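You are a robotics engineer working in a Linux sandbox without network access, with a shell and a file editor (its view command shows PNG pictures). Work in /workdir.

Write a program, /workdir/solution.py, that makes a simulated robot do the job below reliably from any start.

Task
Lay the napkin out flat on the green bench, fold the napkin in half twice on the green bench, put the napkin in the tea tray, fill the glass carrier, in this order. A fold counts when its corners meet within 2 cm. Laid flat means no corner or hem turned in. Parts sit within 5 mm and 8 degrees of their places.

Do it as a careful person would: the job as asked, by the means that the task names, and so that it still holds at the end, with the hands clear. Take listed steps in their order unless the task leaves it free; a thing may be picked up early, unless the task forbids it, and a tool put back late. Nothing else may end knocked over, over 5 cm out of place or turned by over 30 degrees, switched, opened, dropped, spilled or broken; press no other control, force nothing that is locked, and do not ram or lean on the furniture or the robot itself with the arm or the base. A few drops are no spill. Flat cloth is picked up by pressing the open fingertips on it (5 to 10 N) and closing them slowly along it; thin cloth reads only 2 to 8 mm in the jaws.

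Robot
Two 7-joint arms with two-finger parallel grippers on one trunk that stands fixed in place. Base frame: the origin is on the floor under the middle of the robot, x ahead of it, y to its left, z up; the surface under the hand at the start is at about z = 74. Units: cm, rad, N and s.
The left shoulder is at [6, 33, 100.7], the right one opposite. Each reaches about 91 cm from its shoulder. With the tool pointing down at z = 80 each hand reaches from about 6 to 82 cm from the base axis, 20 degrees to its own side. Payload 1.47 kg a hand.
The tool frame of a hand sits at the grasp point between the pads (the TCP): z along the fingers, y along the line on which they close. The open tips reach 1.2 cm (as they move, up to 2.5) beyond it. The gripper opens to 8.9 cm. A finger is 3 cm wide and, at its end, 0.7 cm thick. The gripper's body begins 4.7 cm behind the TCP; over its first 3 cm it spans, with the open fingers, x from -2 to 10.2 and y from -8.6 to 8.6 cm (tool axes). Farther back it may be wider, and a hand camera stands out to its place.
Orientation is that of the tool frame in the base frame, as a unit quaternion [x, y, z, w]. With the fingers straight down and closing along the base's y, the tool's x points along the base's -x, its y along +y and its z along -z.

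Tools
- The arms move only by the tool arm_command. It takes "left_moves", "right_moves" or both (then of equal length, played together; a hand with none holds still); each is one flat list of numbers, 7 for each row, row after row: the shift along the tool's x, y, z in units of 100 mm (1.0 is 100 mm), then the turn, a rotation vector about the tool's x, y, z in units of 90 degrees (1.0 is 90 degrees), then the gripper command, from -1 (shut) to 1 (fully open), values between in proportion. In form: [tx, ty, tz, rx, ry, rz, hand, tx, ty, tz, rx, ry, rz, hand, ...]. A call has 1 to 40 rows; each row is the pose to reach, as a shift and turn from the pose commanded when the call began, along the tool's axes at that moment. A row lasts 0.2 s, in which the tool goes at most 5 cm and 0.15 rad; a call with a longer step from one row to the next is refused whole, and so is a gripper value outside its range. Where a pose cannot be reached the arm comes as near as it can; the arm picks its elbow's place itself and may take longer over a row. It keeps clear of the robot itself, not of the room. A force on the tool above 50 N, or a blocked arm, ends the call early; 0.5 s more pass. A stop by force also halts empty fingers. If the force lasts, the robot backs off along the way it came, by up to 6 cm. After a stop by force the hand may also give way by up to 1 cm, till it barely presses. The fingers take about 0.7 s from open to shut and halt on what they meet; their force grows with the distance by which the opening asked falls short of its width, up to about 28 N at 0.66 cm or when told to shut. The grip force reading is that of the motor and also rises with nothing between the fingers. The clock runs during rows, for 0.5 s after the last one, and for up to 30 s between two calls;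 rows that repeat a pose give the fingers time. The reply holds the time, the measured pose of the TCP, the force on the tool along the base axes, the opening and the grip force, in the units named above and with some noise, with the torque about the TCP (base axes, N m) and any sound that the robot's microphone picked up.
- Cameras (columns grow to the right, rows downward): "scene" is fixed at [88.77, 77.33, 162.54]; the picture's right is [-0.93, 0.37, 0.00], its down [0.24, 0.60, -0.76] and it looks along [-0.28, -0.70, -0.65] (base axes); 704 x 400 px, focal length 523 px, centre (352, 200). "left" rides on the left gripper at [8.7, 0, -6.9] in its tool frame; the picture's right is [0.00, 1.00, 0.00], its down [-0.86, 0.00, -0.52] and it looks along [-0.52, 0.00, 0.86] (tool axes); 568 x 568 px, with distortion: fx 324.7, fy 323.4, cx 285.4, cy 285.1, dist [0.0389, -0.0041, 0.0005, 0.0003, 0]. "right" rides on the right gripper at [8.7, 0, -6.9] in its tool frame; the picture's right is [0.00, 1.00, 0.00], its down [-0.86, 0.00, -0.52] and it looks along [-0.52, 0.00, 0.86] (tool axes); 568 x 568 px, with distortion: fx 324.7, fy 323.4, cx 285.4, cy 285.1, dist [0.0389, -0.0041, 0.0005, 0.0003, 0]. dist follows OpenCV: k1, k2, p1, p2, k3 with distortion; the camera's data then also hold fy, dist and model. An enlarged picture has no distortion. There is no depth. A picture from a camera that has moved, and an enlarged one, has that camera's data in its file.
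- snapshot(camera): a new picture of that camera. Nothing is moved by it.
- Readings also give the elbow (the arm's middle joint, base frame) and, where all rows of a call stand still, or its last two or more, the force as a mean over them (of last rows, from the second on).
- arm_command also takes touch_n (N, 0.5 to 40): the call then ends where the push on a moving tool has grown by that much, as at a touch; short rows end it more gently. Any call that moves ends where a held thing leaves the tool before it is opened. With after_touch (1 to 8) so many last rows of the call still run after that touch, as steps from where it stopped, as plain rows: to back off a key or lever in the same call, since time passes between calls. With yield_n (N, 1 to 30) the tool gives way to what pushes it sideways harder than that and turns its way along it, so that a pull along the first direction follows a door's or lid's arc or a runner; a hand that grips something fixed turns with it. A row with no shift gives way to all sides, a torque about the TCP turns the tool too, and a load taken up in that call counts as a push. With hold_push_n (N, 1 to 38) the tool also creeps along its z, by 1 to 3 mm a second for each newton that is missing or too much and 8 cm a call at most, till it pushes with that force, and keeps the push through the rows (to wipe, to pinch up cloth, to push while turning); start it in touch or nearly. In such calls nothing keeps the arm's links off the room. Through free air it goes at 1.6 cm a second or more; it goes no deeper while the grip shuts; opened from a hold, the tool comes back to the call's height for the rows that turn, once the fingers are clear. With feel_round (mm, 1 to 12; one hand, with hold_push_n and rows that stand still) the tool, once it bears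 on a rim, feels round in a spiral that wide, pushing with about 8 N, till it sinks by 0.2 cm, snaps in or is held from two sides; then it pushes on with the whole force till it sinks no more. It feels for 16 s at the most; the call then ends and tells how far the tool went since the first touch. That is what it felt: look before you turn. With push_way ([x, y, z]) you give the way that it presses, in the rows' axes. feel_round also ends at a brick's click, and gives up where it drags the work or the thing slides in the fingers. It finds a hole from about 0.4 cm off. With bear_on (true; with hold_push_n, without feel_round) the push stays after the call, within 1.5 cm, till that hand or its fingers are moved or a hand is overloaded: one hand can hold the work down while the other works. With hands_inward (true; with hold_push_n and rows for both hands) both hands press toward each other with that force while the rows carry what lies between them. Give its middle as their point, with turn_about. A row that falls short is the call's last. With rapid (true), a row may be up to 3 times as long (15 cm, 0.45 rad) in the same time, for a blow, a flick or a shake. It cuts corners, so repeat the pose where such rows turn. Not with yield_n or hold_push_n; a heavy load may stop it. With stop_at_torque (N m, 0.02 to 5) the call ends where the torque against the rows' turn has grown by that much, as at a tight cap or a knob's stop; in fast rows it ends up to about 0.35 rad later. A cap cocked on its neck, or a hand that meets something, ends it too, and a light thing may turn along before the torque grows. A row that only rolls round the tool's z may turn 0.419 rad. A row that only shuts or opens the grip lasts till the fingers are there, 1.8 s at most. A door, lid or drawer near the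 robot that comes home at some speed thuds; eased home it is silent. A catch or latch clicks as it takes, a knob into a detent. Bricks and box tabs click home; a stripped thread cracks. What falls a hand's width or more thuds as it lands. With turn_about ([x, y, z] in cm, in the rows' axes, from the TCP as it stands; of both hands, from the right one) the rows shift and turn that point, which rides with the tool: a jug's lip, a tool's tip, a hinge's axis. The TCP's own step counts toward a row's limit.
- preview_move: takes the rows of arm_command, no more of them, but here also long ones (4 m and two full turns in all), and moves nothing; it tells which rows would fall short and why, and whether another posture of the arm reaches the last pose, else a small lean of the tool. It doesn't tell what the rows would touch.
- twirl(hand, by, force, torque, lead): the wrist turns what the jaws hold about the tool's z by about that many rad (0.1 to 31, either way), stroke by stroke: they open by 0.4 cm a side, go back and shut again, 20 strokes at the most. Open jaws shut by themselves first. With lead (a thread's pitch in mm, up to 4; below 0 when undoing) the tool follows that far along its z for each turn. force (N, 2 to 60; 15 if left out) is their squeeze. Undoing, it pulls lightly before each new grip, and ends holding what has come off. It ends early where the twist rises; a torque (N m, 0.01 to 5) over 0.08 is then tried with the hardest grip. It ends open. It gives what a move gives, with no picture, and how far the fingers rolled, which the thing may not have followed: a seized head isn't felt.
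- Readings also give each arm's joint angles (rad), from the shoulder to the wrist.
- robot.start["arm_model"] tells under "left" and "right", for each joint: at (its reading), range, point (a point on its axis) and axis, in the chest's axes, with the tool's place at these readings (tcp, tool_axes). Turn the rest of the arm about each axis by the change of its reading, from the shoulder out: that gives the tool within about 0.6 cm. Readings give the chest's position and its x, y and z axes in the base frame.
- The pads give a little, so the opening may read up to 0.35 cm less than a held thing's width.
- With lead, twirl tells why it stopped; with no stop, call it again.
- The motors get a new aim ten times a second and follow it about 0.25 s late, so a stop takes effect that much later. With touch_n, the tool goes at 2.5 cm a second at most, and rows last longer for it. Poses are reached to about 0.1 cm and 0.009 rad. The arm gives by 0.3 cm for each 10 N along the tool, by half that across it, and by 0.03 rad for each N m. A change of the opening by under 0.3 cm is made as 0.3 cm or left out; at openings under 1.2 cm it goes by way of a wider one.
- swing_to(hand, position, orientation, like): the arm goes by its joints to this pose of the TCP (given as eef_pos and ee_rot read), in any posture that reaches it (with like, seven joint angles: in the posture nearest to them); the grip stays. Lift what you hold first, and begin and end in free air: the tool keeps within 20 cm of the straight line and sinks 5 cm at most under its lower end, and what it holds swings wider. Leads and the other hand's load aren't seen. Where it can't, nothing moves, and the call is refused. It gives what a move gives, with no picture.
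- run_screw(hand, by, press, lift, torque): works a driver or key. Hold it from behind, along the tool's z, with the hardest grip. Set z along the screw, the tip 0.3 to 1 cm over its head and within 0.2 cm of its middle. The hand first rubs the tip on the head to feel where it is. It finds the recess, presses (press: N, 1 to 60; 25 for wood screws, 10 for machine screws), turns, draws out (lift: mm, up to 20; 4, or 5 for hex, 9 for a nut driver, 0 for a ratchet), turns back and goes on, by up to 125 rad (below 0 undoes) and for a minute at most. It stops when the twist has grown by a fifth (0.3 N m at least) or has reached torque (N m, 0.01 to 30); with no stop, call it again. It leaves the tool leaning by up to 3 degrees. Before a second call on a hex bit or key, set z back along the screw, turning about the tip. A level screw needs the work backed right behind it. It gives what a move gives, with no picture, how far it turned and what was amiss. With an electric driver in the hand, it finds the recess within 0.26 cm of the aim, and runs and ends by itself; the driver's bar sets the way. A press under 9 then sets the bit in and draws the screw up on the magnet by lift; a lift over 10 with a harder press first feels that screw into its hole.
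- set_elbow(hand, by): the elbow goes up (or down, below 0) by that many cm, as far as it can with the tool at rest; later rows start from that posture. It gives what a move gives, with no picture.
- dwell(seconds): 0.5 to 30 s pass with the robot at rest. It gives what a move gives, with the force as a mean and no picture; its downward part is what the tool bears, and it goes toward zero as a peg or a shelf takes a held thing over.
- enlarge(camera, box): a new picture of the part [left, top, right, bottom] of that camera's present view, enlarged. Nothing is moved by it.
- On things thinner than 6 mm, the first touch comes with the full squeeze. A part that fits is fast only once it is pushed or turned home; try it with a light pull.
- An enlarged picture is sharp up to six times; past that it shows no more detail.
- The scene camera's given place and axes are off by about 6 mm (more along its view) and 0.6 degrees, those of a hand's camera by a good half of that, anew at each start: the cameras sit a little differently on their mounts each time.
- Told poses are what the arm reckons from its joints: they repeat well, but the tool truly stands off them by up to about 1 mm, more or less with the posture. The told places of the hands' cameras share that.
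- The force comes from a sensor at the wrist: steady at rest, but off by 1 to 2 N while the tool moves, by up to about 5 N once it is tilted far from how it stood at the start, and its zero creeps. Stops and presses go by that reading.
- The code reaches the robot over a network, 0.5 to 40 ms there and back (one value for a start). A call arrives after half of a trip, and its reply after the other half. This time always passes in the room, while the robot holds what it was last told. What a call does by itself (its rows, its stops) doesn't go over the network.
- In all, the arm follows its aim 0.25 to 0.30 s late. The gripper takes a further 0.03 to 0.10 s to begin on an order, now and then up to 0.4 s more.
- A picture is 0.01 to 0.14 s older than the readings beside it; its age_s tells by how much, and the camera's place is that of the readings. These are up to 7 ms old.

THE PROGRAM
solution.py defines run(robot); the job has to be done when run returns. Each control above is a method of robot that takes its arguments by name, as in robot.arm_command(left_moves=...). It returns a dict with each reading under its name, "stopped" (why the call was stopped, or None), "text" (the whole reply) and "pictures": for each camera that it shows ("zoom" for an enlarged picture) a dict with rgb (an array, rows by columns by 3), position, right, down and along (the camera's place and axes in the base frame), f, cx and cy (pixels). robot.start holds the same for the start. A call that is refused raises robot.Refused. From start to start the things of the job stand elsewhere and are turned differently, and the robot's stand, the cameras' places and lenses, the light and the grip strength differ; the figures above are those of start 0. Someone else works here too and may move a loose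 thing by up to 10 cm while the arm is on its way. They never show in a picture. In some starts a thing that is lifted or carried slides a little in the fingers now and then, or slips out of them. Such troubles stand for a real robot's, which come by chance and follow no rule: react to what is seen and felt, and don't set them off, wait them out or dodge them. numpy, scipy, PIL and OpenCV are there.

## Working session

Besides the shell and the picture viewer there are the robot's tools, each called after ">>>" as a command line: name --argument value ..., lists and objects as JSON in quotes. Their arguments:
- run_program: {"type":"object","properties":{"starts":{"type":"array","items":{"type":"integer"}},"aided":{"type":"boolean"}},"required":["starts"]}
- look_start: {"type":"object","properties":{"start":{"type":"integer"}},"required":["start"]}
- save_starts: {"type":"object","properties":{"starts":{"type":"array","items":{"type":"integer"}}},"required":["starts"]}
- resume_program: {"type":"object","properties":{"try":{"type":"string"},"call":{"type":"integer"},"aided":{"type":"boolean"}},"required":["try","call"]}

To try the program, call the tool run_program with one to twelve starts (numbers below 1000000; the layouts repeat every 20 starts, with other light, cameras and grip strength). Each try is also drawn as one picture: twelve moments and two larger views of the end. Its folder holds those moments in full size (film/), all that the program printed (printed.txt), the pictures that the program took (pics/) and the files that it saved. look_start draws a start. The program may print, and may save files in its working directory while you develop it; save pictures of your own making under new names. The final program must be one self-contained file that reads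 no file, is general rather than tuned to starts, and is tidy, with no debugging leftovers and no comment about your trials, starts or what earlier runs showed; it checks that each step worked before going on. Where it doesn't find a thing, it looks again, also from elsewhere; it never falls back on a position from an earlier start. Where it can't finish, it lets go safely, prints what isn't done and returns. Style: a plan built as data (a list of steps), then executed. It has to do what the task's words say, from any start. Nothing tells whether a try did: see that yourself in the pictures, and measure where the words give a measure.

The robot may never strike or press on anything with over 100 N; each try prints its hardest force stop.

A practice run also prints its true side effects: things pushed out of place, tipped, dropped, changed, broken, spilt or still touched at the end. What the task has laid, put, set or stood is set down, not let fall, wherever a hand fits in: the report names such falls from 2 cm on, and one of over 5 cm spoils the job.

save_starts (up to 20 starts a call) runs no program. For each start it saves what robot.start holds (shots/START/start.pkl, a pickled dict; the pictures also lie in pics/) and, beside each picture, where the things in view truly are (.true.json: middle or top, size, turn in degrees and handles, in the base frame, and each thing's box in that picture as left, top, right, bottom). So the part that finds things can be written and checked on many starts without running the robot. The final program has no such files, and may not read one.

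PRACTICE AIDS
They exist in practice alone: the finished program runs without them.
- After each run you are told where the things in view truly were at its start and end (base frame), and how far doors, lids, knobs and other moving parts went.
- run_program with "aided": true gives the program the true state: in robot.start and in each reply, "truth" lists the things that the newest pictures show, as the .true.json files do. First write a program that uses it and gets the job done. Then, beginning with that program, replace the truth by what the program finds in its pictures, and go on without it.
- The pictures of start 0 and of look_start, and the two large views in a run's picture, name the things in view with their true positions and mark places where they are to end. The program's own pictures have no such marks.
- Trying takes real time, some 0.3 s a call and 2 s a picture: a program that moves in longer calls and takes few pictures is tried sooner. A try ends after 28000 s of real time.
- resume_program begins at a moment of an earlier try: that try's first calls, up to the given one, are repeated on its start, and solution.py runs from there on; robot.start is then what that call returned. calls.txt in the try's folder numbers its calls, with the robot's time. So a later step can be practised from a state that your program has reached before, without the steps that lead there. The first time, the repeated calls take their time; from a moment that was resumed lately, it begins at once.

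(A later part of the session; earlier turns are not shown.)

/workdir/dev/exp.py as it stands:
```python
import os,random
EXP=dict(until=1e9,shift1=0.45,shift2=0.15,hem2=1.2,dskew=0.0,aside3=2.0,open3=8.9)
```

View /workdir/viz/a.jpg

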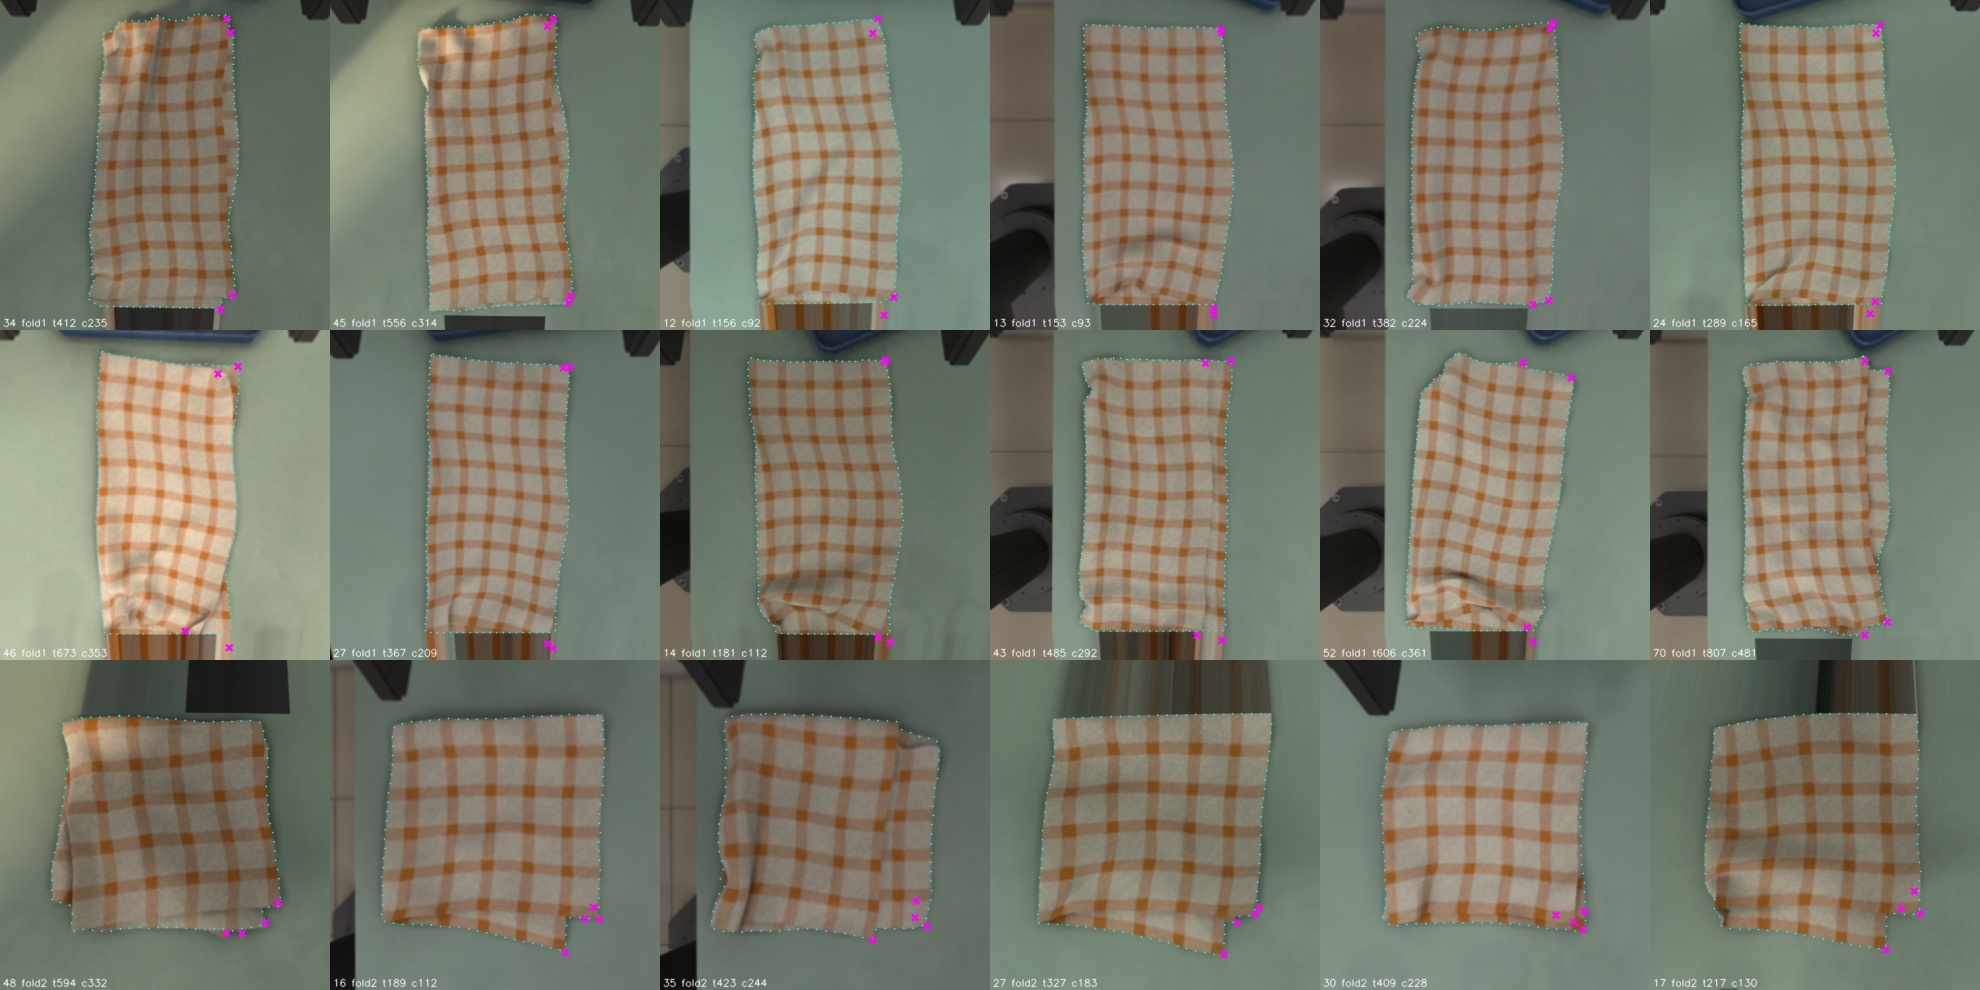

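```bash
cd /workdir; wc -l parts/*.py dev/exp.py dev/x21.py dev/dbg.py; cat parts/p8_napkin.py
```

```text
    90 parts/p1_geometry.py
    90 parts/p2_view.py
   221 parts/p3_cloth.py
   160 parts/p4_things.py
   341 parts/p5_arms.py
   188 parts/p6_bench.py
   180 parts/p7_pinch.py
   330 parts/p8_napkin.py
   215 parts/p9_fold.py
   171 parts/pa_glasses.py
    64 parts/pb_plan.py
     2 dev/exp.py
    21 dev/x21.py
    54 dev/dbg.py
  2127 total
# ---------------------------------------------------------------- laying the napkin out
BACK = 0.7          # a hand lands this far inward, so that the cloth outside its fingers is not turned under


@dataclass
class Lay:
    """A way to lay the napkin down: the holds, the heading of the drag and the hands' yaws in it."""
    holds: dict
    cost: float
    by_hem: bool = False    # whether the holds are the two ends of one hem
    way: float = None
    yaws: dict = None


def are_neighbours(a, b):
    """Whether two tips look like the two ends of one hem."""
    return (None not in (a.missing, b.missing) or None not in (a.shared, b.shared)
            or a.is_corner and b.is_corner and sum(a.stripes + b.stripes) % 2 == 1
            and 20 < norm(a.xy - b.xy) < NAPKIN + 2.5)


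def shared_hem(tip, other):
    """Which hem of a corner leads to its neighbour: by the stripes, or else by the way that it points."""
    if tip.shared is not None:
        return tip.shared
    if tip.missing is None and sum(tip.stripes) == 1:
        return tip.stripes.index(sum(other.stripes) // 2)
    return min((0, 1), key=lambda side: abs(wrap(heading(other.xy - tip.xy) - tip.hems[side])))


class Spreader:
    """Lifts the napkin by the best corners in sight and drags it down onto the bench, till it lies flat."""

    def __init__(self, arms, bench):
        self.arms, self.bench, self.fingers = arms, bench, Fingers(arms, bench)
        self.held = {}              # the holds that hands still have
        self.failed = []            # the hands and tips of pinches that came to nothing
        self.used = []              # where the hands let go after the last lay by a hem
        self.repeats = 0            # how often in a row that hem was used
        self.flings = 0             # how often the napkin was laid down since it was last let go
        self.centre, self.turn = None, 0.0

    def lay_flat(self):
        self.held, smoothed, strokes = self.fingers.still_held(self.held), False, 0
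        for attempt in range(60):
            free = "left" if "right" in self.held else "right"
            cloth = self.bench.see_napkin(free, whole=not self.held)
            self.centre, self.turn = self.bench.free_spot()
            if smoothed and cloth.stray() < (0.9 if attempt < 14 else 1.1):
                strokes += 1
                if strokes > 2 or not self.unshear(cloth):
                    return
                continue
            if DBG["t"] > EXP["until"]: break  # DBG
            # Pressing on a corner that is turned in would crease it for good.
            smoothed = (not smoothed and not self.held and cloth.area > 0.88 * NAPKIN ** 2
                        and max(tip.missing for tip in cloth.corners()) < (0.9 if attempt < 10 else 1.4))
            if smoothed:
                self.square_up(cloth)
                continue
            lay = self.cheapest(self.pairs(cloth), cloth)
            if self.held and self.flings < 2 and not (lay and lay.by_hem):
                self.lay_by_one()
            elif lay and self.flings < 7 and all(lay.holds.get(hand) is self.held[hand] for hand in self.held):
                self.take_and_lay(lay)
            elif self.held:
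                self.let_go(self.held)
            else:
                raise Failure("no part of the napkin is in reach")
        raise Failure("the napkin did not come to lie flat")

    def unfold(self, cloth, upper, other, aside=None):
        """Lay a folded napkin down open by two corners, after taking the upper one aside if it covers the other."""
        self.centre, self.turn = self.bench.free_spot()
        if aside is not None:
            upper = self.peel(upper, aside)
        lay = upper and self.cheapest([(0.0, upper, other)], cloth)
        if lay and all(lay.holds[hand] is hold for hand, hold in self.held.items()):
            self.take_and_lay(lay)
        self.held = {hand: replace(hold, tip=replace(hold.tip, shared=None)) for hand, hold in self.held.items()}

    def peel(self, tip, aside):
        """Pinch the top layer's corner with the right hand and take it aside. Returns it as it is then, or None."""
        for deeper in (0.0, 1.0, 2.0):
            holds = self.fingers.options("right", replace(tip, xy=tip.xy - deeper * unit(tip.outward)))
            hold = max((hold for hold in holds if hold.way == tip.hems[0] + 180),
                       key=lambda hold: hold.pose.yaw, default=None)
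            if hold and self.fingers.approach({"right": hold}) and self.fingers.pinch({"right": hold}):
                self.held = {"right": hold}
                self.arms.move({"right": self.arms.pose("right").over(6)},
                               {"right": tips_pose("right", aside, 12, hold.pose.yaw - 90)}, step=3.5)
                trace_truth("   peeled")  # DBG
                self.note_holds()
                break
        return self.held["right"].tip if self.held else None

    def let_go(self, hands, pull=0.0):
        self.fingers.iron({hand: self.held.pop(hand) for hand in list(hands)}, pull)
        self.flings *= bool(self.held)

    def note_holds(self):
        self.held = {hand: hold.carried_to(self.arms.pose(hand))
                     for hand, hold in self.fingers.still_held(self.held).items()}

    def take_and_lay(self, lay):
        new = {hand: hold for hand, hold in lay.holds.items() if hand not in self.held}
        self.repeats = self.repeats + 1 if self.is_used(lay.holds) else 1
        reached = self.fingers.approach(new)
        aimed = {hand: self.fingers.aim(hand, hold) if reached else None for hand, hold in new.items()}
        if None not in aimed.values():
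            self.held.update(self.fingers.pinch(aimed))
        self.note_holds()
        self.failed += [(hand, hold.tip.xy) for hand, hold in new.items() if hand not in self.held
                        and (aimed[hand] is None or None not in aimed.values())]
        if len(self.held) == len(lay.holds):
            self.failed, self.used = [], []
            if len(lay.holds) == 1 or not self.lay_by_two(replace(lay, holds=self.held)) and self.held:
                self.lay_by_one()
            self.bench.napkin = self.centre

    def square_up(self, cloth):
        """Press on the corners, two at a time, and draw them out to those of a square."""
        tips = cloth.corners()
        corners = np.array([tip.xy for tip in tips])
        centre = corners.mean(0)
        turn = wrap(heading(corners - centre) - (135, 225, 315, 45)).mean()
        ahead = np.clip((self.centre - centre) @ unit(turn), -5, 5)
        goals = square(centre + ahead * unit(turn), turn, NAPKIN / 2 + 0.3)
        inward = square(0, turn, -1) * [[1.1 if tip.missing < 0.9 else 2.4] for tip in tips]
        for ends, way in [((0, 1), turn + 180), ((3, 2), turn)][::-1 if ahead > 0 else 1]:
            self.fingers.stroke({hand: (corners[end] + inward[end], goals[end] + inward[end] + 0.2 * unit(way))
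                                 for hand, end in zip(HANDS, ends)})
            corners, ahead = corners + ahead * unit(turn), 0.0

    def unshear(self, cloth):
        """Draw out a diagonal of the napkin till it lies as it must to fold true. False if it does already."""
        corners = cloth.weave.at(square(0, 0, NAPKIN / 2))
        # The cloth has a bias: it gives along the diagonal between the corners whose hems differ.
        wanted = (1.8 if np.ptp(cloth.weave.margins) < 1 else -1.0) + EXP["dskew"]
        skew = norm(corners[0] - corners[2]) - norm(corners[1] - corners[3]) - wanted
        trace("   skew", skew + wanted, "wanted", wanted)  # DBG
        if abs(skew) < 0.6:
            return False
        ways = unit(heading(corners - corners.mean(0)))
        starts = corners - 4.5 * ways
        self.fingers.stroke({hand: (starts[end], starts[end] + (abs(skew) / 4 + 0.6) * ways[end])
                             for hand, end in zip(HANDS, (3, 1) if skew > 0 else (0, 2))}, 6)
        return True

    def is_used(self, holds):
        return all(any(norm(hold.tip.xy - place) < 9 for place in self.used) for hold in holds.values())

    def pairs(self, cloth):
        """Pairs of tips to lift the napkin by, each with a price; a tip and None for one hand."""
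        own = [hold.tip for hold in self.held.values()]
        tips = own + [tip for tip in cloth.tips() if all(norm(tip.xy - other.xy) > 9 for other in own)]
        if cloth.area > 0.72 * NAPKIN ** 2:
            corners = [next((tip for tip in own if norm(tip.xy - corner.xy) < 7), corner)
                       for corner in cloth.corners()]
            for a, b in zip(corners, np.roll(corners, 1)):
                alike = a.is_corner and b.is_corner and sum(a.stripes + b.stripes) % 2 == 0
                if are_neighbours(a, b):
                    yield a.doubt + b.doubt + 2 * alike + max(0.0, 32 - norm(a.xy - b.xy)) / 2, a, b
        for a, b in itertools.product([tip for tip in tips if tip.is_corner or tip in own], tips + cloth.edges()):
            apart = norm(a.xy - b.xy)
            if are_neighbours(a, b):
                yield 2 + a.doubt + b.doubt + max(0.0, 32 - apart) / 3, a, b
            elif 25 < apart < 48:
                yield 16 + a.doubt + b.doubt / 2 + max(0.0, 36 - apart) / 3 + b.opening / 30, a, b
        for tip in [] if own else tips + cloth.edges():
            yield 30 + (tip.doubt if tip.is_corner else 20 - norm(tip.xy - cloth.centre) / 3), tip, None

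    def cheapest(self, pairs, cloth):
        """The cheapest lay by one of these pairs that the arms can do, or None."""
        best = Lay({}, np.inf)
        for price, a, b in sorted(pairs, key=lambda pair: pair[0]):
            for ends in ((a, b), (b, a)):
                tips = {hand: tip for hand, tip in zip(HANDS, ends) if tip is not None}
                kept = {hand: hold for hand, hold in self.held.items() if tips[hand] is hold.tip}
                cost = price + 4 * ("right" not in tips) + 5 * (len(kept) < len(self.held))
                if b is not None:
                    swing = abs(wrap(heading(ends[0].xy - ends[1].xy) - 90))
                    cost += swing / 60 if swing < 150 else np.inf
                if cost >= best.cost:
                    continue
                options = [[kept[hand]] if hand in kept else self.fingers.options(hand, tip)
                           for hand, tip in tips.items()]
                lays = [self.priced(dict(zip(tips, holds)), cost, cloth) for holds in itertools.product(*options)]
                for lay in sorted(lays, key=lambda lay: lay.cost):
                    if lay.cost < best.cost and (b is None or self.path(lay)):
                        best = lay
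        if best.holds: trace("holds", best.cost, best.way, "hem" if best.by_hem else "any", {h: (k.tip.xy, round(k.tip.match, 2), k.tip.stripes, k.pose.numbers[3:6].round(), round(k.way)) for h, k in best.holds.items()}, best.yaws)  # DBG
        return best if best.holds else None

    def priced(self, holds, cost, cloth):
        """The lay that goes with some holds. Jaws that close across the hem would crease all of it."""
        cost += sum(hold.cost for hold in holds.values())
        cost += sum(6 for hand, place in self.failed if hand in holds and norm(holds[hand].tip.xy - place) < 2)
        # If a hem did not get the napkin open, it may be a fold that only looks like one.
        cost += (1.5 if cloth.area > 0.93 * NAPKIN ** 2 else 5.0) * self.repeats * self.is_used(holds)
        if len(holds) == 1:
            return Lay(holds, cost)
        left, right = (holds[hand].tip for hand in HANDS)
        across, by_hem = 90 + wrap(heading(left.xy - right.xy) - 90), are_neighbours(left, right)
        inward = (cloth.centre - left.xy) @ unit(across - 90) > 0
        if by_hem and shared_hem(left, right) != shared_hem(right, left):
            inward = shared_hem(left, right) == 0
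        way, yaws = self.turn + 180 * inward, {}
        cost += 2.5 * (inward and cloth.area > 0.8 * NAPKIN ** 2)       # the outward drag has the longer run-up
        for hand, tip, other, side in zip(HANDS, (left, right), (right, left), (1, -1)):
            turn = self.turn + 90 - across
            if by_hem:      # the corner's own hem turns into the line between the hands
                turn += wrap(heading(other.xy - tip.xy) - tip.hems[shared_hem(tip, other)])
            wanted = holds[hand].pose.yaw + turn
            limits = bearing(hand, self.centre + 13 * side * unit(self.turn + 90)) + np.array([42, 318])
            yaws[hand] = float(np.clip(wanted, *limits))
            cost += (abs(wanted - yaws[hand]) + abs(wrap(yaws[hand] - self.turn, 180))) / 30 + abs(turn) / 300
        return Lay(holds, cost, by_hem, way, yaws)

    def path(self, lay, span=None):
        """The stops that lift the napkin by two holds and those that lay it down; None if there is no way."""
        holds, way, line = lay.holds, lay.way, self.turn + 90
        shut = {hand: hold.with_jaws(hold.pose, 0.0) for hand, hold in holds.items()}
        left, right = (shut[hand].tip[:2] for hand in HANDS)
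        span = span or float(np.clip(norm(left - right) - 1.0, 20.0, 28.0))
        outside = np.array([turned(holds[hand].tip.xy - shut[hand].tip[:2], lay.yaws[hand] - shut[hand].yaw)
                            for hand in HANDS]) * lay.by_hem
        ahead, aside = np.clip(outside @ unit(way), 1.5, 4.0), -outside.mean(0) @ unit(line)
        length = 30.0 - ahead.mean() if lay.by_hem else 30.0
        offsets = {hand: side * span / 2 * unit(line) + (ahead.mean() - gap) * unit(way)
                   for hand, side, gap in zip(HANDS, (1, -1), ahead)}

        def poses(middle, height, turn=0.0, yaws=lay.yaws):
            return {hand: tips_pose(hand, middle + turned(offset, turn), height, yaws[hand])
                    for hand, offset in offsets.items()}

        for shift in sorted(np.arange(-3, 5, 0.5), key=abs):
            end = self.centre + (NAPKIN / 2 - ahead.mean()) * unit(way) + (aside - shift) * unit(line)
            landing = {hand: self.landing(hand, holds[hand], end + offsets[hand], lay.yaws[hand]) for hand in holds}
            if None not in landing.values():
                break
        else:
            return None
        run = next((run for run in range(40, 26, -1) if (end - run * unit(way))[0] > 24 and all(
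            within_reach(*entry) for entry in poses(end - run * unit(way), length + 3).items())), None)
        if run is None:
            return None
        rise = [{hand: leant_to_reach(hand, pose.over(12)) for hand, pose in shut.items()}]
        for share in (0.33, 0.66, 1):
            rise.append(poses(between((left + right) / 2, self.centre + aside * unit(line), share),
                              min(length + 5, between(18, 1.6 * length, share)),
                              (1 - share) * wrap(heading(left - right) - line),
                              {hand: between(shut[hand].yaw, lay.yaws[hand], share) for hand in holds}))
        # The hanging napkin is swung outward and drawn back fast, so that its lower hem lands trailing.
        swing = ((run, length + 3, max(2, round((run - 14) / 8.5))), (run - 11, length + 2, 1),
                 (0.6 * run - 1, length - 9, 1), (0.2 * run + 5, 12, 1))
        down = [{**poses(end - rest * unit(way), height), "rows": rows, "step": 14.8}
                for rest, height, rows in swing]
        landed = {hand: pose.over(0.6).but(xy=pose.xy - BACK * holds[hand].outward(pose))
                  for hand, pose in landing.items()}
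        down += [{**{hand: pose.over(4) for hand, pose in landing.items()}, "step": 2.5}, {**landed, "step": 1.2}]
        opened = {hand: hold.pose for hand, hold in holds.items()}
        coming = [{**opened, hand: leant_to_reach(hand, opened[hand].over(height))}
                  for hand in HANDS for height in (6, 18) if holds[HANDS[hand == "left"]] in self.held.values()
                  and hand not in self.held]
        if min(gap_between(stop) for stop in [opened, shut, *coming, *rise, down[0], landed]) < 2.0:
            return None
        self.run = run  # DBG
        return rise, down

    def landing(self, hand, hold, xy, yaw):
        """The pose, if any, in which a shut hand can press its pleat on the bench at xy and open."""
        opened = hold.with_jaws(Pose(*xy, 0, yaw, grip=0.0), hold.pose.grip + SPREAD)
        room = self.fingers.pressing(hand, opened.xy, yaw, opened.grip)
        fits = room and abs(room.pose.yaw - yaw) < 1 and self.bench.surface(xy) == BENCH
        return hold.with_jaws(room.pose, 0.0) if fits else None

    def lay_by_two(self, lay):
        """Let the napkin hang from both hands, draw it taut and drag it down. False if that went wrong."""
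        arms, line = self.arms, unit(self.turn + 90)
        path = self.path(lay)
        done = path is not None and not arms.move(*path[0]) and all(map(arms.holds, HANDS))
        if done:
            arms.move({hand: arms.pose(hand).but(xy=arms.pose(hand).xy + 7 * side * line)
                       for hand, side in zip(HANDS, (1, -1))}, step=1.0, touch_n=2.5)
            taut = (arms.pose("left").tip - arms.pose("right").tip)[:2] @ line
            trace("   taut", taut, "run", self.run, [arms.width(h) for h in HANDS])  # DBG
            trace_truth("   hung")  # DBG
            rise, down = self.path(lay, float(np.clip(taut - 0.8, 20.0, 31.0))) or path
            done = not arms.move(rise[-1], *down, fast=True) and all(map(arms.holds, HANDS))
            trace_truth("   laid %s" % [arms.pose(h).tip[:2].round(1) for h in HANDS])  # DBG
        self.note_holds()
        if done and lay.by_hem:
            self.used = [hold.tip.xy for hold in self.held.values()]
            self.let_go(HANDS, BACK + 0.8)
        elif done:
            best = max(HANDS, key=lambda hand: self.held[hand].tip.match)
            self.flings += 2
            self.let_go([hand for hand in HANDS if hand != best or not self.held[best].tip.is_corner])
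        elif len(self.held) == 2:
            self.fingers.give_up()
            self.held = {}
        return done

    def lay_by_one(self):
        """Let the napkin hang from one hand and drag it down slantwise, for the other hand to take."""
        (hand, hold), = self.held.items()
        arms, side = self.arms, SIDE[hand]
        other, length = HANDS[hand == "left"], 43.5
        way = self.turn + 180 - side * (28 if hand == "right" else 12)
        end = self.centre + 13.5 * unit(self.turn + 180) + side * (11 if hand == "right" else 6) * unit(self.turn + 90)
        yaw = hold.pose.yaw + wrap(way - hold.tip.outward + (0, 70, -70)[self.flings % 3])
        yaw = np.clip(yaw, *(bearing(hand, end) + np.array([50, 310])))
        self.flings += 1
        run = next((run for run in range(54, 30, -1)
                    if within_reach(hand, tips_pose(hand, end - run * unit(way), length + 1.5, yaw))), 30)
        arms.park(other)
        start = arms.pose(hand)
        stopped = arms.move({hand: leant_to_reach(hand, start.but(z=start.z + 12))},
                            {hand: tips_pose(hand, self.centre, length + 4, yaw)}, step=7.0, fast=True)
        down = [{hand: tips_pose(hand, end - rest * unit(way), height, yaw), "step": step} for rest, height, step
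                in ((run, length + 1.5, 11), (run / 2 + 2, length / 2 + 3, 11), (6, 6, 11), (0, 4, 2.5))]
        stopped = stopped or arms.move(*down, fast=True)
        trace_truth("   kite %s run %d" % (self.flings, run))  # DBG
        self.note_holds()
        if stopped:
            self.fingers.give_up()
            self.held = {}
```

```bash
cd /workdir; cat parts/p9_fold.py parts/pb_plan.py dev/exp.py dev/x21.py
```

```text
# ---------------------------------------------------------------- folding the napkin and moving it
RUN = 23.0                          # length of the drag that lays a fold down
FOLD_PINCH, GATHER = 3.6, 6.8       # openings of the jaws for the first fold and for the second
STRIP, STACK = (16.4, NAPKIN), (16.3, 16.3)     # sizes of the top layer after them


def are_workable(poses):
    return all(within_reach(*entry) for entry in poses.items()) and gap_between(poses) > 2.0


class Folder:
    """Folds the napkin by lifting it at its middle line and drawing it down with both halves trailing."""

    def __init__(self, arms, bench, spreader):
        self.arms, self.bench, self.spreader, self.fingers = arms, bench, spreader, spreader.fingers
        self.way = None             # heading from the napkin's middle to its newest fold
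        self.margins = None         # those of the weave at the far left corner, which stays on top
        self.seen = None            # the newest views of the folded napkin

    def take(self, holds, pinch):
        if not self.fingers.approach(holds):
            raise Failure("the hands did not get over the napkin")
        if len(pinch(holds)) < len(holds):
            raise Failure("the pinch did not take")

    def carry(self, *stops, **options):
        if self.arms.move(*stops, **options) or not all(self.arms.holds(hand) for hand in HANDS if hand in stops[0]):
            raise Failure("the napkin slipped from the fingers or caught on something")

    def drape_poses(self, holds, middle, way, height, trail=0.0):
        """The poses of two hands that hold a fold across a way, with its middle at a place and height."""
        left, right = (holds[hand].pose.tip[:2] for hand in HANDS)
        turn = wrap(way - 90 - heading(left - right), 180)
        half = norm(left - right) / 2 * unit(heading(left - right) + turn)
        return {hand: tips_pose(hand, middle + SIDE[hand] * half, height, hold.pose.yaw + turn, 0.0,
                                turned(hold.pose.lean, turn) - trail * hold.trail * unit(way))
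                for hand, hold in holds.items()}

    def runway(self, holds, wish, way, width):
        """The place nearest to a wish at which a drag along a way can end, with room for cloth and hands."""
        posts, pleat = self.bench.posts(), holds["left"].pleat
        axes, best = unit(way + np.array([0, 90])), (np.inf, None)
        for shift in sorted(itertools.product(np.arange(-8, 9), np.arange(-3, 3.1, 0.5)), key=norm):
            end = wish + shift @ axes
            local = np.abs((posts[:, :2] - end) @ axes.T + ((RUN - pleat) / 2, 0)) - ((RUN + pleat) / 2 + 1, width / 2)
            room = (norm(np.maximum(local, 0)) + np.minimum(local.max(1), 0) - posts[:, 2]).min()
            cost = 0.2 * norm(shift) + max(0.0, 1.0 - room)
            if cost >= best[0]:
                continue
            low = [self.drape_poses(holds, end + ahead * unit(way), way, 0.4) for ahead in (-4, 0, pleat + 0.5)]
            room = min(clearance(pose.but(grip=3.0), posts) for stop in low for pose in stop.values())
            low.append(self.drape_poses(holds, end, way, 0.4, 1))
            room = min(room, *(clearance(pose, posts) for pose in low[-1].values()))
            cost += 4 * max(0.0, 0.9 - room)
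            high = self.drape_poses(holds, end - RUN * unit(way), way, NAPKIN / 2 - pleat + 3)
            if cost < best[0] and room > 0.2 and all(map(are_workable, low + [high])):
                best = (cost, end)
        trace("   runway", best, wish)  # DBG
        return best[1]

    def drape(self, holds, end, way, descent):
        """Let the napkin hang from its pleats, then draw it down toward end, flat enough to sweep the hems back.

        The descent lists the first stops: distance from end, height over the hanging length, cm a row.
        """
        arms, pleat = self.arms, holds["left"].pleat
        left, right = (holds[hand].pose.tip[:2] for hand in HANDS)
        hang = NAPKIN / 2 - pleat
        swing = wrap(heading(left - right) + 90 - way, 180)
        self.carry(*(self.drape_poses(holds, between((left + right) / 2, end - RUN * unit(way), share),
                                      way + (1 - share) * swing, height)
                     for share, height in ((0, 7), (0.4, hang), (1, hang + 3))), step=3.5)
        arms.reading = arms.robot.dwell(seconds=1.0)
        trace_gaps("   hung way %.0f" % way)  # DBG
        stops = [(rest, hang + height, 0, step) for rest, height, step in descent] + [(2, 1.6, 1, 2.0), (0, 0.4, 1, 2.0)]
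        self.carry(*({**self.drape_poses(holds, end - rest * unit(way), way, height, trail), "step": step}
                     for rest, height, trail, step in stops), fast=max(stop[3] for stop in stops) > 5)
        trace_gaps("   landed")  # DBG
        self.lay_over(self.drape_poses(holds, end, way, 0.4), way, pleat)
        self.way, self.bench.napkin = way, end - (NAPKIN / 4 - pleat) * unit(way)

    def lay_over(self, poses, way, pleat):
        """Open the jaws a little, push the standing pleats over forward and press them down."""
        def shifted(ahead, up):
            return {hand: tips_pose(hand, pose.tip[:2] + ahead * unit(way), 0.35 + up, pose.yaw, 3.0, pose.lean)
                    for hand, pose in poses.items()}

        ajar = {hand: self.arms.pose(hand).but(grip=1.6).over(0.3) for hand in HANDS}
        self.arms.move({**ajar, "rows": 3}, shifted(0, 0.1), shifted(0.5, 0.6 * pleat),
                       shifted(1.5 + 0.6 * pleat, 0.45 * pleat), shifted(1.5 + 0.7 * pleat, 0.1), step=0.9)
        self.arms.move(shifted(1.5 + 0.7 * pleat, 5.0))
        self.arms.withdraw()

    def fold_once(self):
        weaves = [cloth.weave for cloth in self.bench.see_both_ways(42, BENCH + 0.2) if cloth.weave]
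        trace("   weaves", [(len(w.found), w.margins, w.at((0, 0))) for w in weaves])  # DBG
        if not weaves:
            raise Failure("the napkin does not lie smooth")
        self.margins = weaves[0].margins
        centre, turn = self.bench.free_spot()
        for inside in (2.5, 3.5, 4.5):
            holds = {}
            for hand in HANDS:
                points = [(ahead + EXP["shift1"], SIDE[hand] * (NAPKIN / 2 - inside)) for ahead in (-3, 0, 3)]
                near, middle, far = np.mean([weave.at(points) for weave in weaves], 0)
                holds[hand] = self.fingers.pressing(hand, middle, heading(far - near) + 180 - 90 * SIDE[hand],
                                                    FOLD_PINCH, play=0.0)
            if None not in holds.values():
                end = self.runway(holds, centre - 14 * unit(turn), turn + 180, NAPKIN)
                if end is not None:
                    self.take(holds, self.fingers.pinch)
                    return self.drape(holds, end, turn + 180, [(RUN, 1.8, 0.6), (14, -1.2, 14.0), (7, -5.2, 14.0)])
        raise Failure("there is no room for the first fold")

    def fold_again(self):
        ends = np.mean([cloth.ends_of_side(self.way + 180) for cloth in self.seen], 0)
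        turn = heading(ends[1] - ends[0]) % 360 + 90
        inside = ends.mean(0) + 8 * unit(turn) + EXP["shift2"] * unit(turn - 90)
        at_fold, at_hems = (inside + np.mean([cloth.depth(inside, way) for cloth in self.seen]) * unit(way)
                            for way in (turn, turn + 180))
        trace("   sides", ends.tolist(), at_fold, at_hems, turn)  # DBG
        for lean in (28, 31, 34):
            holds = {"left": self.fingers.pressing("left", at_fold - 2.4 * unit(turn), turn - 180, GATHER, [lean], 0),
                     "right": self.fingers.pressing("right", at_hems + EXP["hem2"] * unit(turn), turn, GATHER, [0], 0)}
            if None not in holds.values() and are_workable({hand: hold.pose for hand, hold in holds.items()}):
                middle, way = np.mean([hold.pose.tip[:2] for hold in holds.values()], 0), turn + 90
                holds["right"].trail = 45
                end = self.runway(holds, middle + 7 * unit(way), way, NAPKIN / 2 + 2)
                if end is not None:
                    self.take(holds, self.fingers.gather)
                    return self.drape(holds, end, way, [(RUN - 1, 1.2, 2.0), (12, -2.3, 2.0)])
        raise Failure("there is no room for the second fold")

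    def frame(self, way):
        return [np.mean(values, 0) for values in zip(*(cloth.frame(way) for cloth in self.seen))]

    def shift(self, goal, square_to):
        """Gather the folded napkin beside its fold, draw it down at a goal and smooth it there."""
        arms, floor = self.arms, self.bench.surface(goal) - BENCH
        middle, turn, size = self.frame(self.way)
        offset = (size[0] / 2 - 1.6 - EXP["open3"] / 2) * unit(turn) + EXP["aside3"] * unit(turn + 90)
        hold = self.fingers.pressing("right", middle + offset, turn - 90, EXP["open3"], play=0.0)
        if hold is None:
            raise Failure("there is no room to take the folded napkin")
        hold.way = turn     # the finger nearer to the corners stays where it is, so that they stay together
        self.take({"right": hold}, self.fingers.gather)
        swing = wrap(square_to - turn, 90)
        start, way = arms.pose("right"), turn + swing
        end = goal + turned(offset, swing) - (hold.pleat - 1) * unit(way)

        def at(ahead, height, grip=0.0):
            xy = end + (ahead + grip / 2) * unit(way)
            return {"right": tips_pose("right", xy, floor + height, hold.pose.yaw + swing, grip)}

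        self.carry(*({"right": start.but(xy=start.xy - back * unit(turn)).over(height)}
                     for back, height in ((2, 4), (4, 10.5))), step=2.0)
        trace_gaps("   up")  # DBG
        # The tray's rim sweeps the hanging corners back, and the step back at the end turns the fold forward.
        first, *rest = [at(-18, 10), at(-13, 7.5), at(-9, 6.5), at(-3.5, 4.9)] if floor else [at(-9, 10), at(-3.5, 5.6)]
        self.carry(first, step=3.0)
        self.carry(*rest, at(1, 2.2), at(0, 0.7), step=1.2)
        trace_gaps("   landed %s" % arms.force("right"))  # DBG
        arms.move(*({**at(0, height - 0.15, share * OPEN), "rows": 2}
                    for share, height in ((0, 0.4), (0.25, 0.1), (0.5, 0), (0.75, 0), (1, 0), (1, 0))))
        trace("   ironed", arms.force("right"), arms.pose("right").z)  # DBG
        arms.move({"right": arms.pose("right").raised(5)}, step=2.0)
        self.way, self.bench.napkin = way, goal

    def put_in_tray(self):
        self.shift(self.bench.tray[:2], self.bench.tray[2])

    def top_layer(self, way, size, points):
        """The places of points of the top layer, given from its far left corner; None if that isn't smooth."""
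        weaves = [cloth.top_layer(way, self.margins, np.array(size)) for cloth in self.seen]
        return np.mean([weave.at(points) for weave in weaves if weave], 0) if any(weaves) else None

    def look_at_strip(self):
        self.seen = self.bench.see_both_ways(36, BENCH + 0.4)
        dump_views("strip", self.seen, self.way, self.margins)  # DBG
        trace_fold("fold1", self.seen[0], self.way)  # DBG

    def look_at_stack(self):
        z = self.bench.surface(self.bench.napkin) + 0.5
        self.seen = self.bench.see_both_ways(26, z, 5 * unit(self.way + 135))
        dump_views("stack" if z < BENCH + 0.7 else "tray", self.seen, self.way, self.margins)  # DBG
        trace_fold("fold2" if z < BENCH + 0.7 else "tray", self.seen[0], self.way)  # DBG

    def check_strip(self):
        self.look_at_strip()
        return "its corners do not meet" if np.abs(self.frame(self.way)[2] - (17.0, 33.7)).max() > 1.3 else None

    def check_stack(self):
        self.look_at_stack()
        return "its corners do not meet" if np.abs(self.frame(self.way)[2] - 17.2).max() > 1.5 else None

    def open_strip(self):
        turn = self.frame(self.way + 180)[1]
        corners = self.top_layer(turn, STRIP, [(0, 0), (0, -NAPKIN)])
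        if corners is not None:
            self.spreader.unfold(self.seen[0], Tip(corners[0], (turn + 180, turn + 270), match=1.0, shared=1),
                                 Tip(corners[1], (turn + 90, turn + 180), match=1.0, shared=0))

    def open_stack(self):
        if self.bench.surface(self.bench.napkin) > BENCH:
            self.shift(*self.bench.free_spot())
            self.look_at_stack()
        middle, turn, size = self.frame(self.way + 90)
        axes, outer = unit(turn + np.array([0, 90])), self.seen[0].ends_of_side(turn)[1]
        top = self.top_layer(turn, STACK, (0, 0))
        if top is None or norm(top - outer) > 3:
            top = outer - (0.8, 1.2) @ axes
        upper, other = (Tip(xy, (turn + 180, turn + 270), match=1.0, shared=0) for xy in (top, outer - (0.8, 0.8) @ axes))
        self.spreader.unfold(self.seen[0], upper, other, middle - 11 * axes[1])


# ---------------------------------------------------------------- the plan
@dataclass
class Step:
    """A part of the job. Its check returns what is amiss, if anything."""
    name: str
    act: object
    check: object = None
    back_to: str = None     # the step to begin again with when it goes wrong; by default itself
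    tries: int = 3
    undo: object = None     # what is done first if its check finds something amiss


def make_plan(spreader, folder, loader):
    room = "make room for the napkin"
    return [Step(room, loader.make_room),
            Step("lay the napkin out flat", spreader.lay_flat, None, room),
            Step("fold the napkin in half", folder.fold_once, folder.check_strip, room, 10, folder.open_strip),
            Step("fold the napkin in half again", folder.fold_again, folder.check_stack, room, 10, folder.open_stack),
            Step("put the napkin in the tray", folder.put_in_tray, folder.check_stack, room, 6, folder.open_stack),
            *(Step(f"stand glass {number} in the carrier", loader.load_glass) for number in (1, 2, 3, 4))]


def execute(plan, bench, let_go):
    """Do the steps in order, going back where one fails. Returns what is not done."""
    names, amiss, index = [step.name for step in plan], {}, 0
    while index < len(plan):
        step = plan[index]
        try:
            if not bench.known:
                bench.survey()
            step.act()
            amiss[step.name], stuck = step.check and step.check(), False
            if amiss[step.name] and step.undo and step.tries > 1:
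                step.undo()
        except (Failure, bench.arms.robot.Refused) as failure:
            amiss[step.name], stuck = str(failure), True
            let_go()
            bench.known &= not isinstance(failure, Moved)
        print(f"{step.name}: {amiss[step.name] or 'done'}")
        trace("STEP", step.name, ":", amiss[step.name])  # DBG
        step.tries -= bool(amiss[step.name])
        if DBG["t"] > EXP["until"] and index < 5: step.tries = 0  # DBG
        if amiss[step.name] and step.tries > 0:
            index = names.index(step.back_to or step.name)
        elif stuck:
            break
        else:
            index += 1
    return [name for name in names[:index] if amiss[name]] + names[index:]


def run(robot):
    arms = Arms(robot)
    bench = Bench(arms)
    spreader, loader = Spreader(arms, bench), Loader(arms, bench)

    def let_go():
        loader.give_up()
        spreader.fingers.give_up()

    undone = execute(make_plan(spreader, Folder(arms, bench, spreader), loader), bench, let_go)
    for hand in HANDS:
        arms.park(hand)
    print("Not done: " + "; ".join(undone) if undone else "The job is done.")
import os,random
EXP=dict(until=1e9,shift1=0.45,shift2=0.15,hem2=1.2,dskew=0.0,aside3=2.0,open3=8.9)
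def gap_now(n):
    C=own(); return np.sort(norm(C[:,None]-C)[np.triu_indices(4,1)])[n]
def run(robot):
    v=int(os.getcwd().split('start')[-1]); robot=Spy(robot); rnd=random.Random(v); EXP['until']=830
    arms=Arms(robot); bench=Bench(arms); S=Spreader(arms,bench); F=Folder(arms,bench,S); L=Loader(arms,bench); fails=0
    while fails<8 and DBG['t']<EXP['until']:
        try:
            if not bench.known: bench.survey()
            EXP.update(shift1=rnd.choice([0.3,0.6]),shift2=rnd.choice([-0.15,0.1,0.35]),dskew=rnd.choice([-0.6,0,0.6]),aside3=rnd.choice([1.2,3.0]),open3=rnd.choice([8.3,8.9])); trace('EXP',EXP)
            L.make_room(); S.lay_flat(); trace('DONE lay_flat'); trace('FLAT',0,own().tolist())
            F.fold_once(); F.look_at_strip()
            if gap_now(1)>2.0: trace('UNFOLD strip'); F.open_strip(); continue
            F.fold_again(); F.look_at_stack()
            if gap_now(5)<2.6: F.put_in_tray(); F.look_at_stack()
            if DBG['t']>EXP['until']-150: break
            trace('UNFOLD stack'); F.open_stack()
        except Failure as e:
            trace('FAIL',e); fails+=1; L.give_up(); S.fingers.give_up(); S.held={}
            if isinstance(e,Moved): bench.known=False
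        except Exception as e:
            import traceback; trace('FAIL EXC',traceback.format_exc()); fails+=3; S.fingers.give_up(); S.held={}
```

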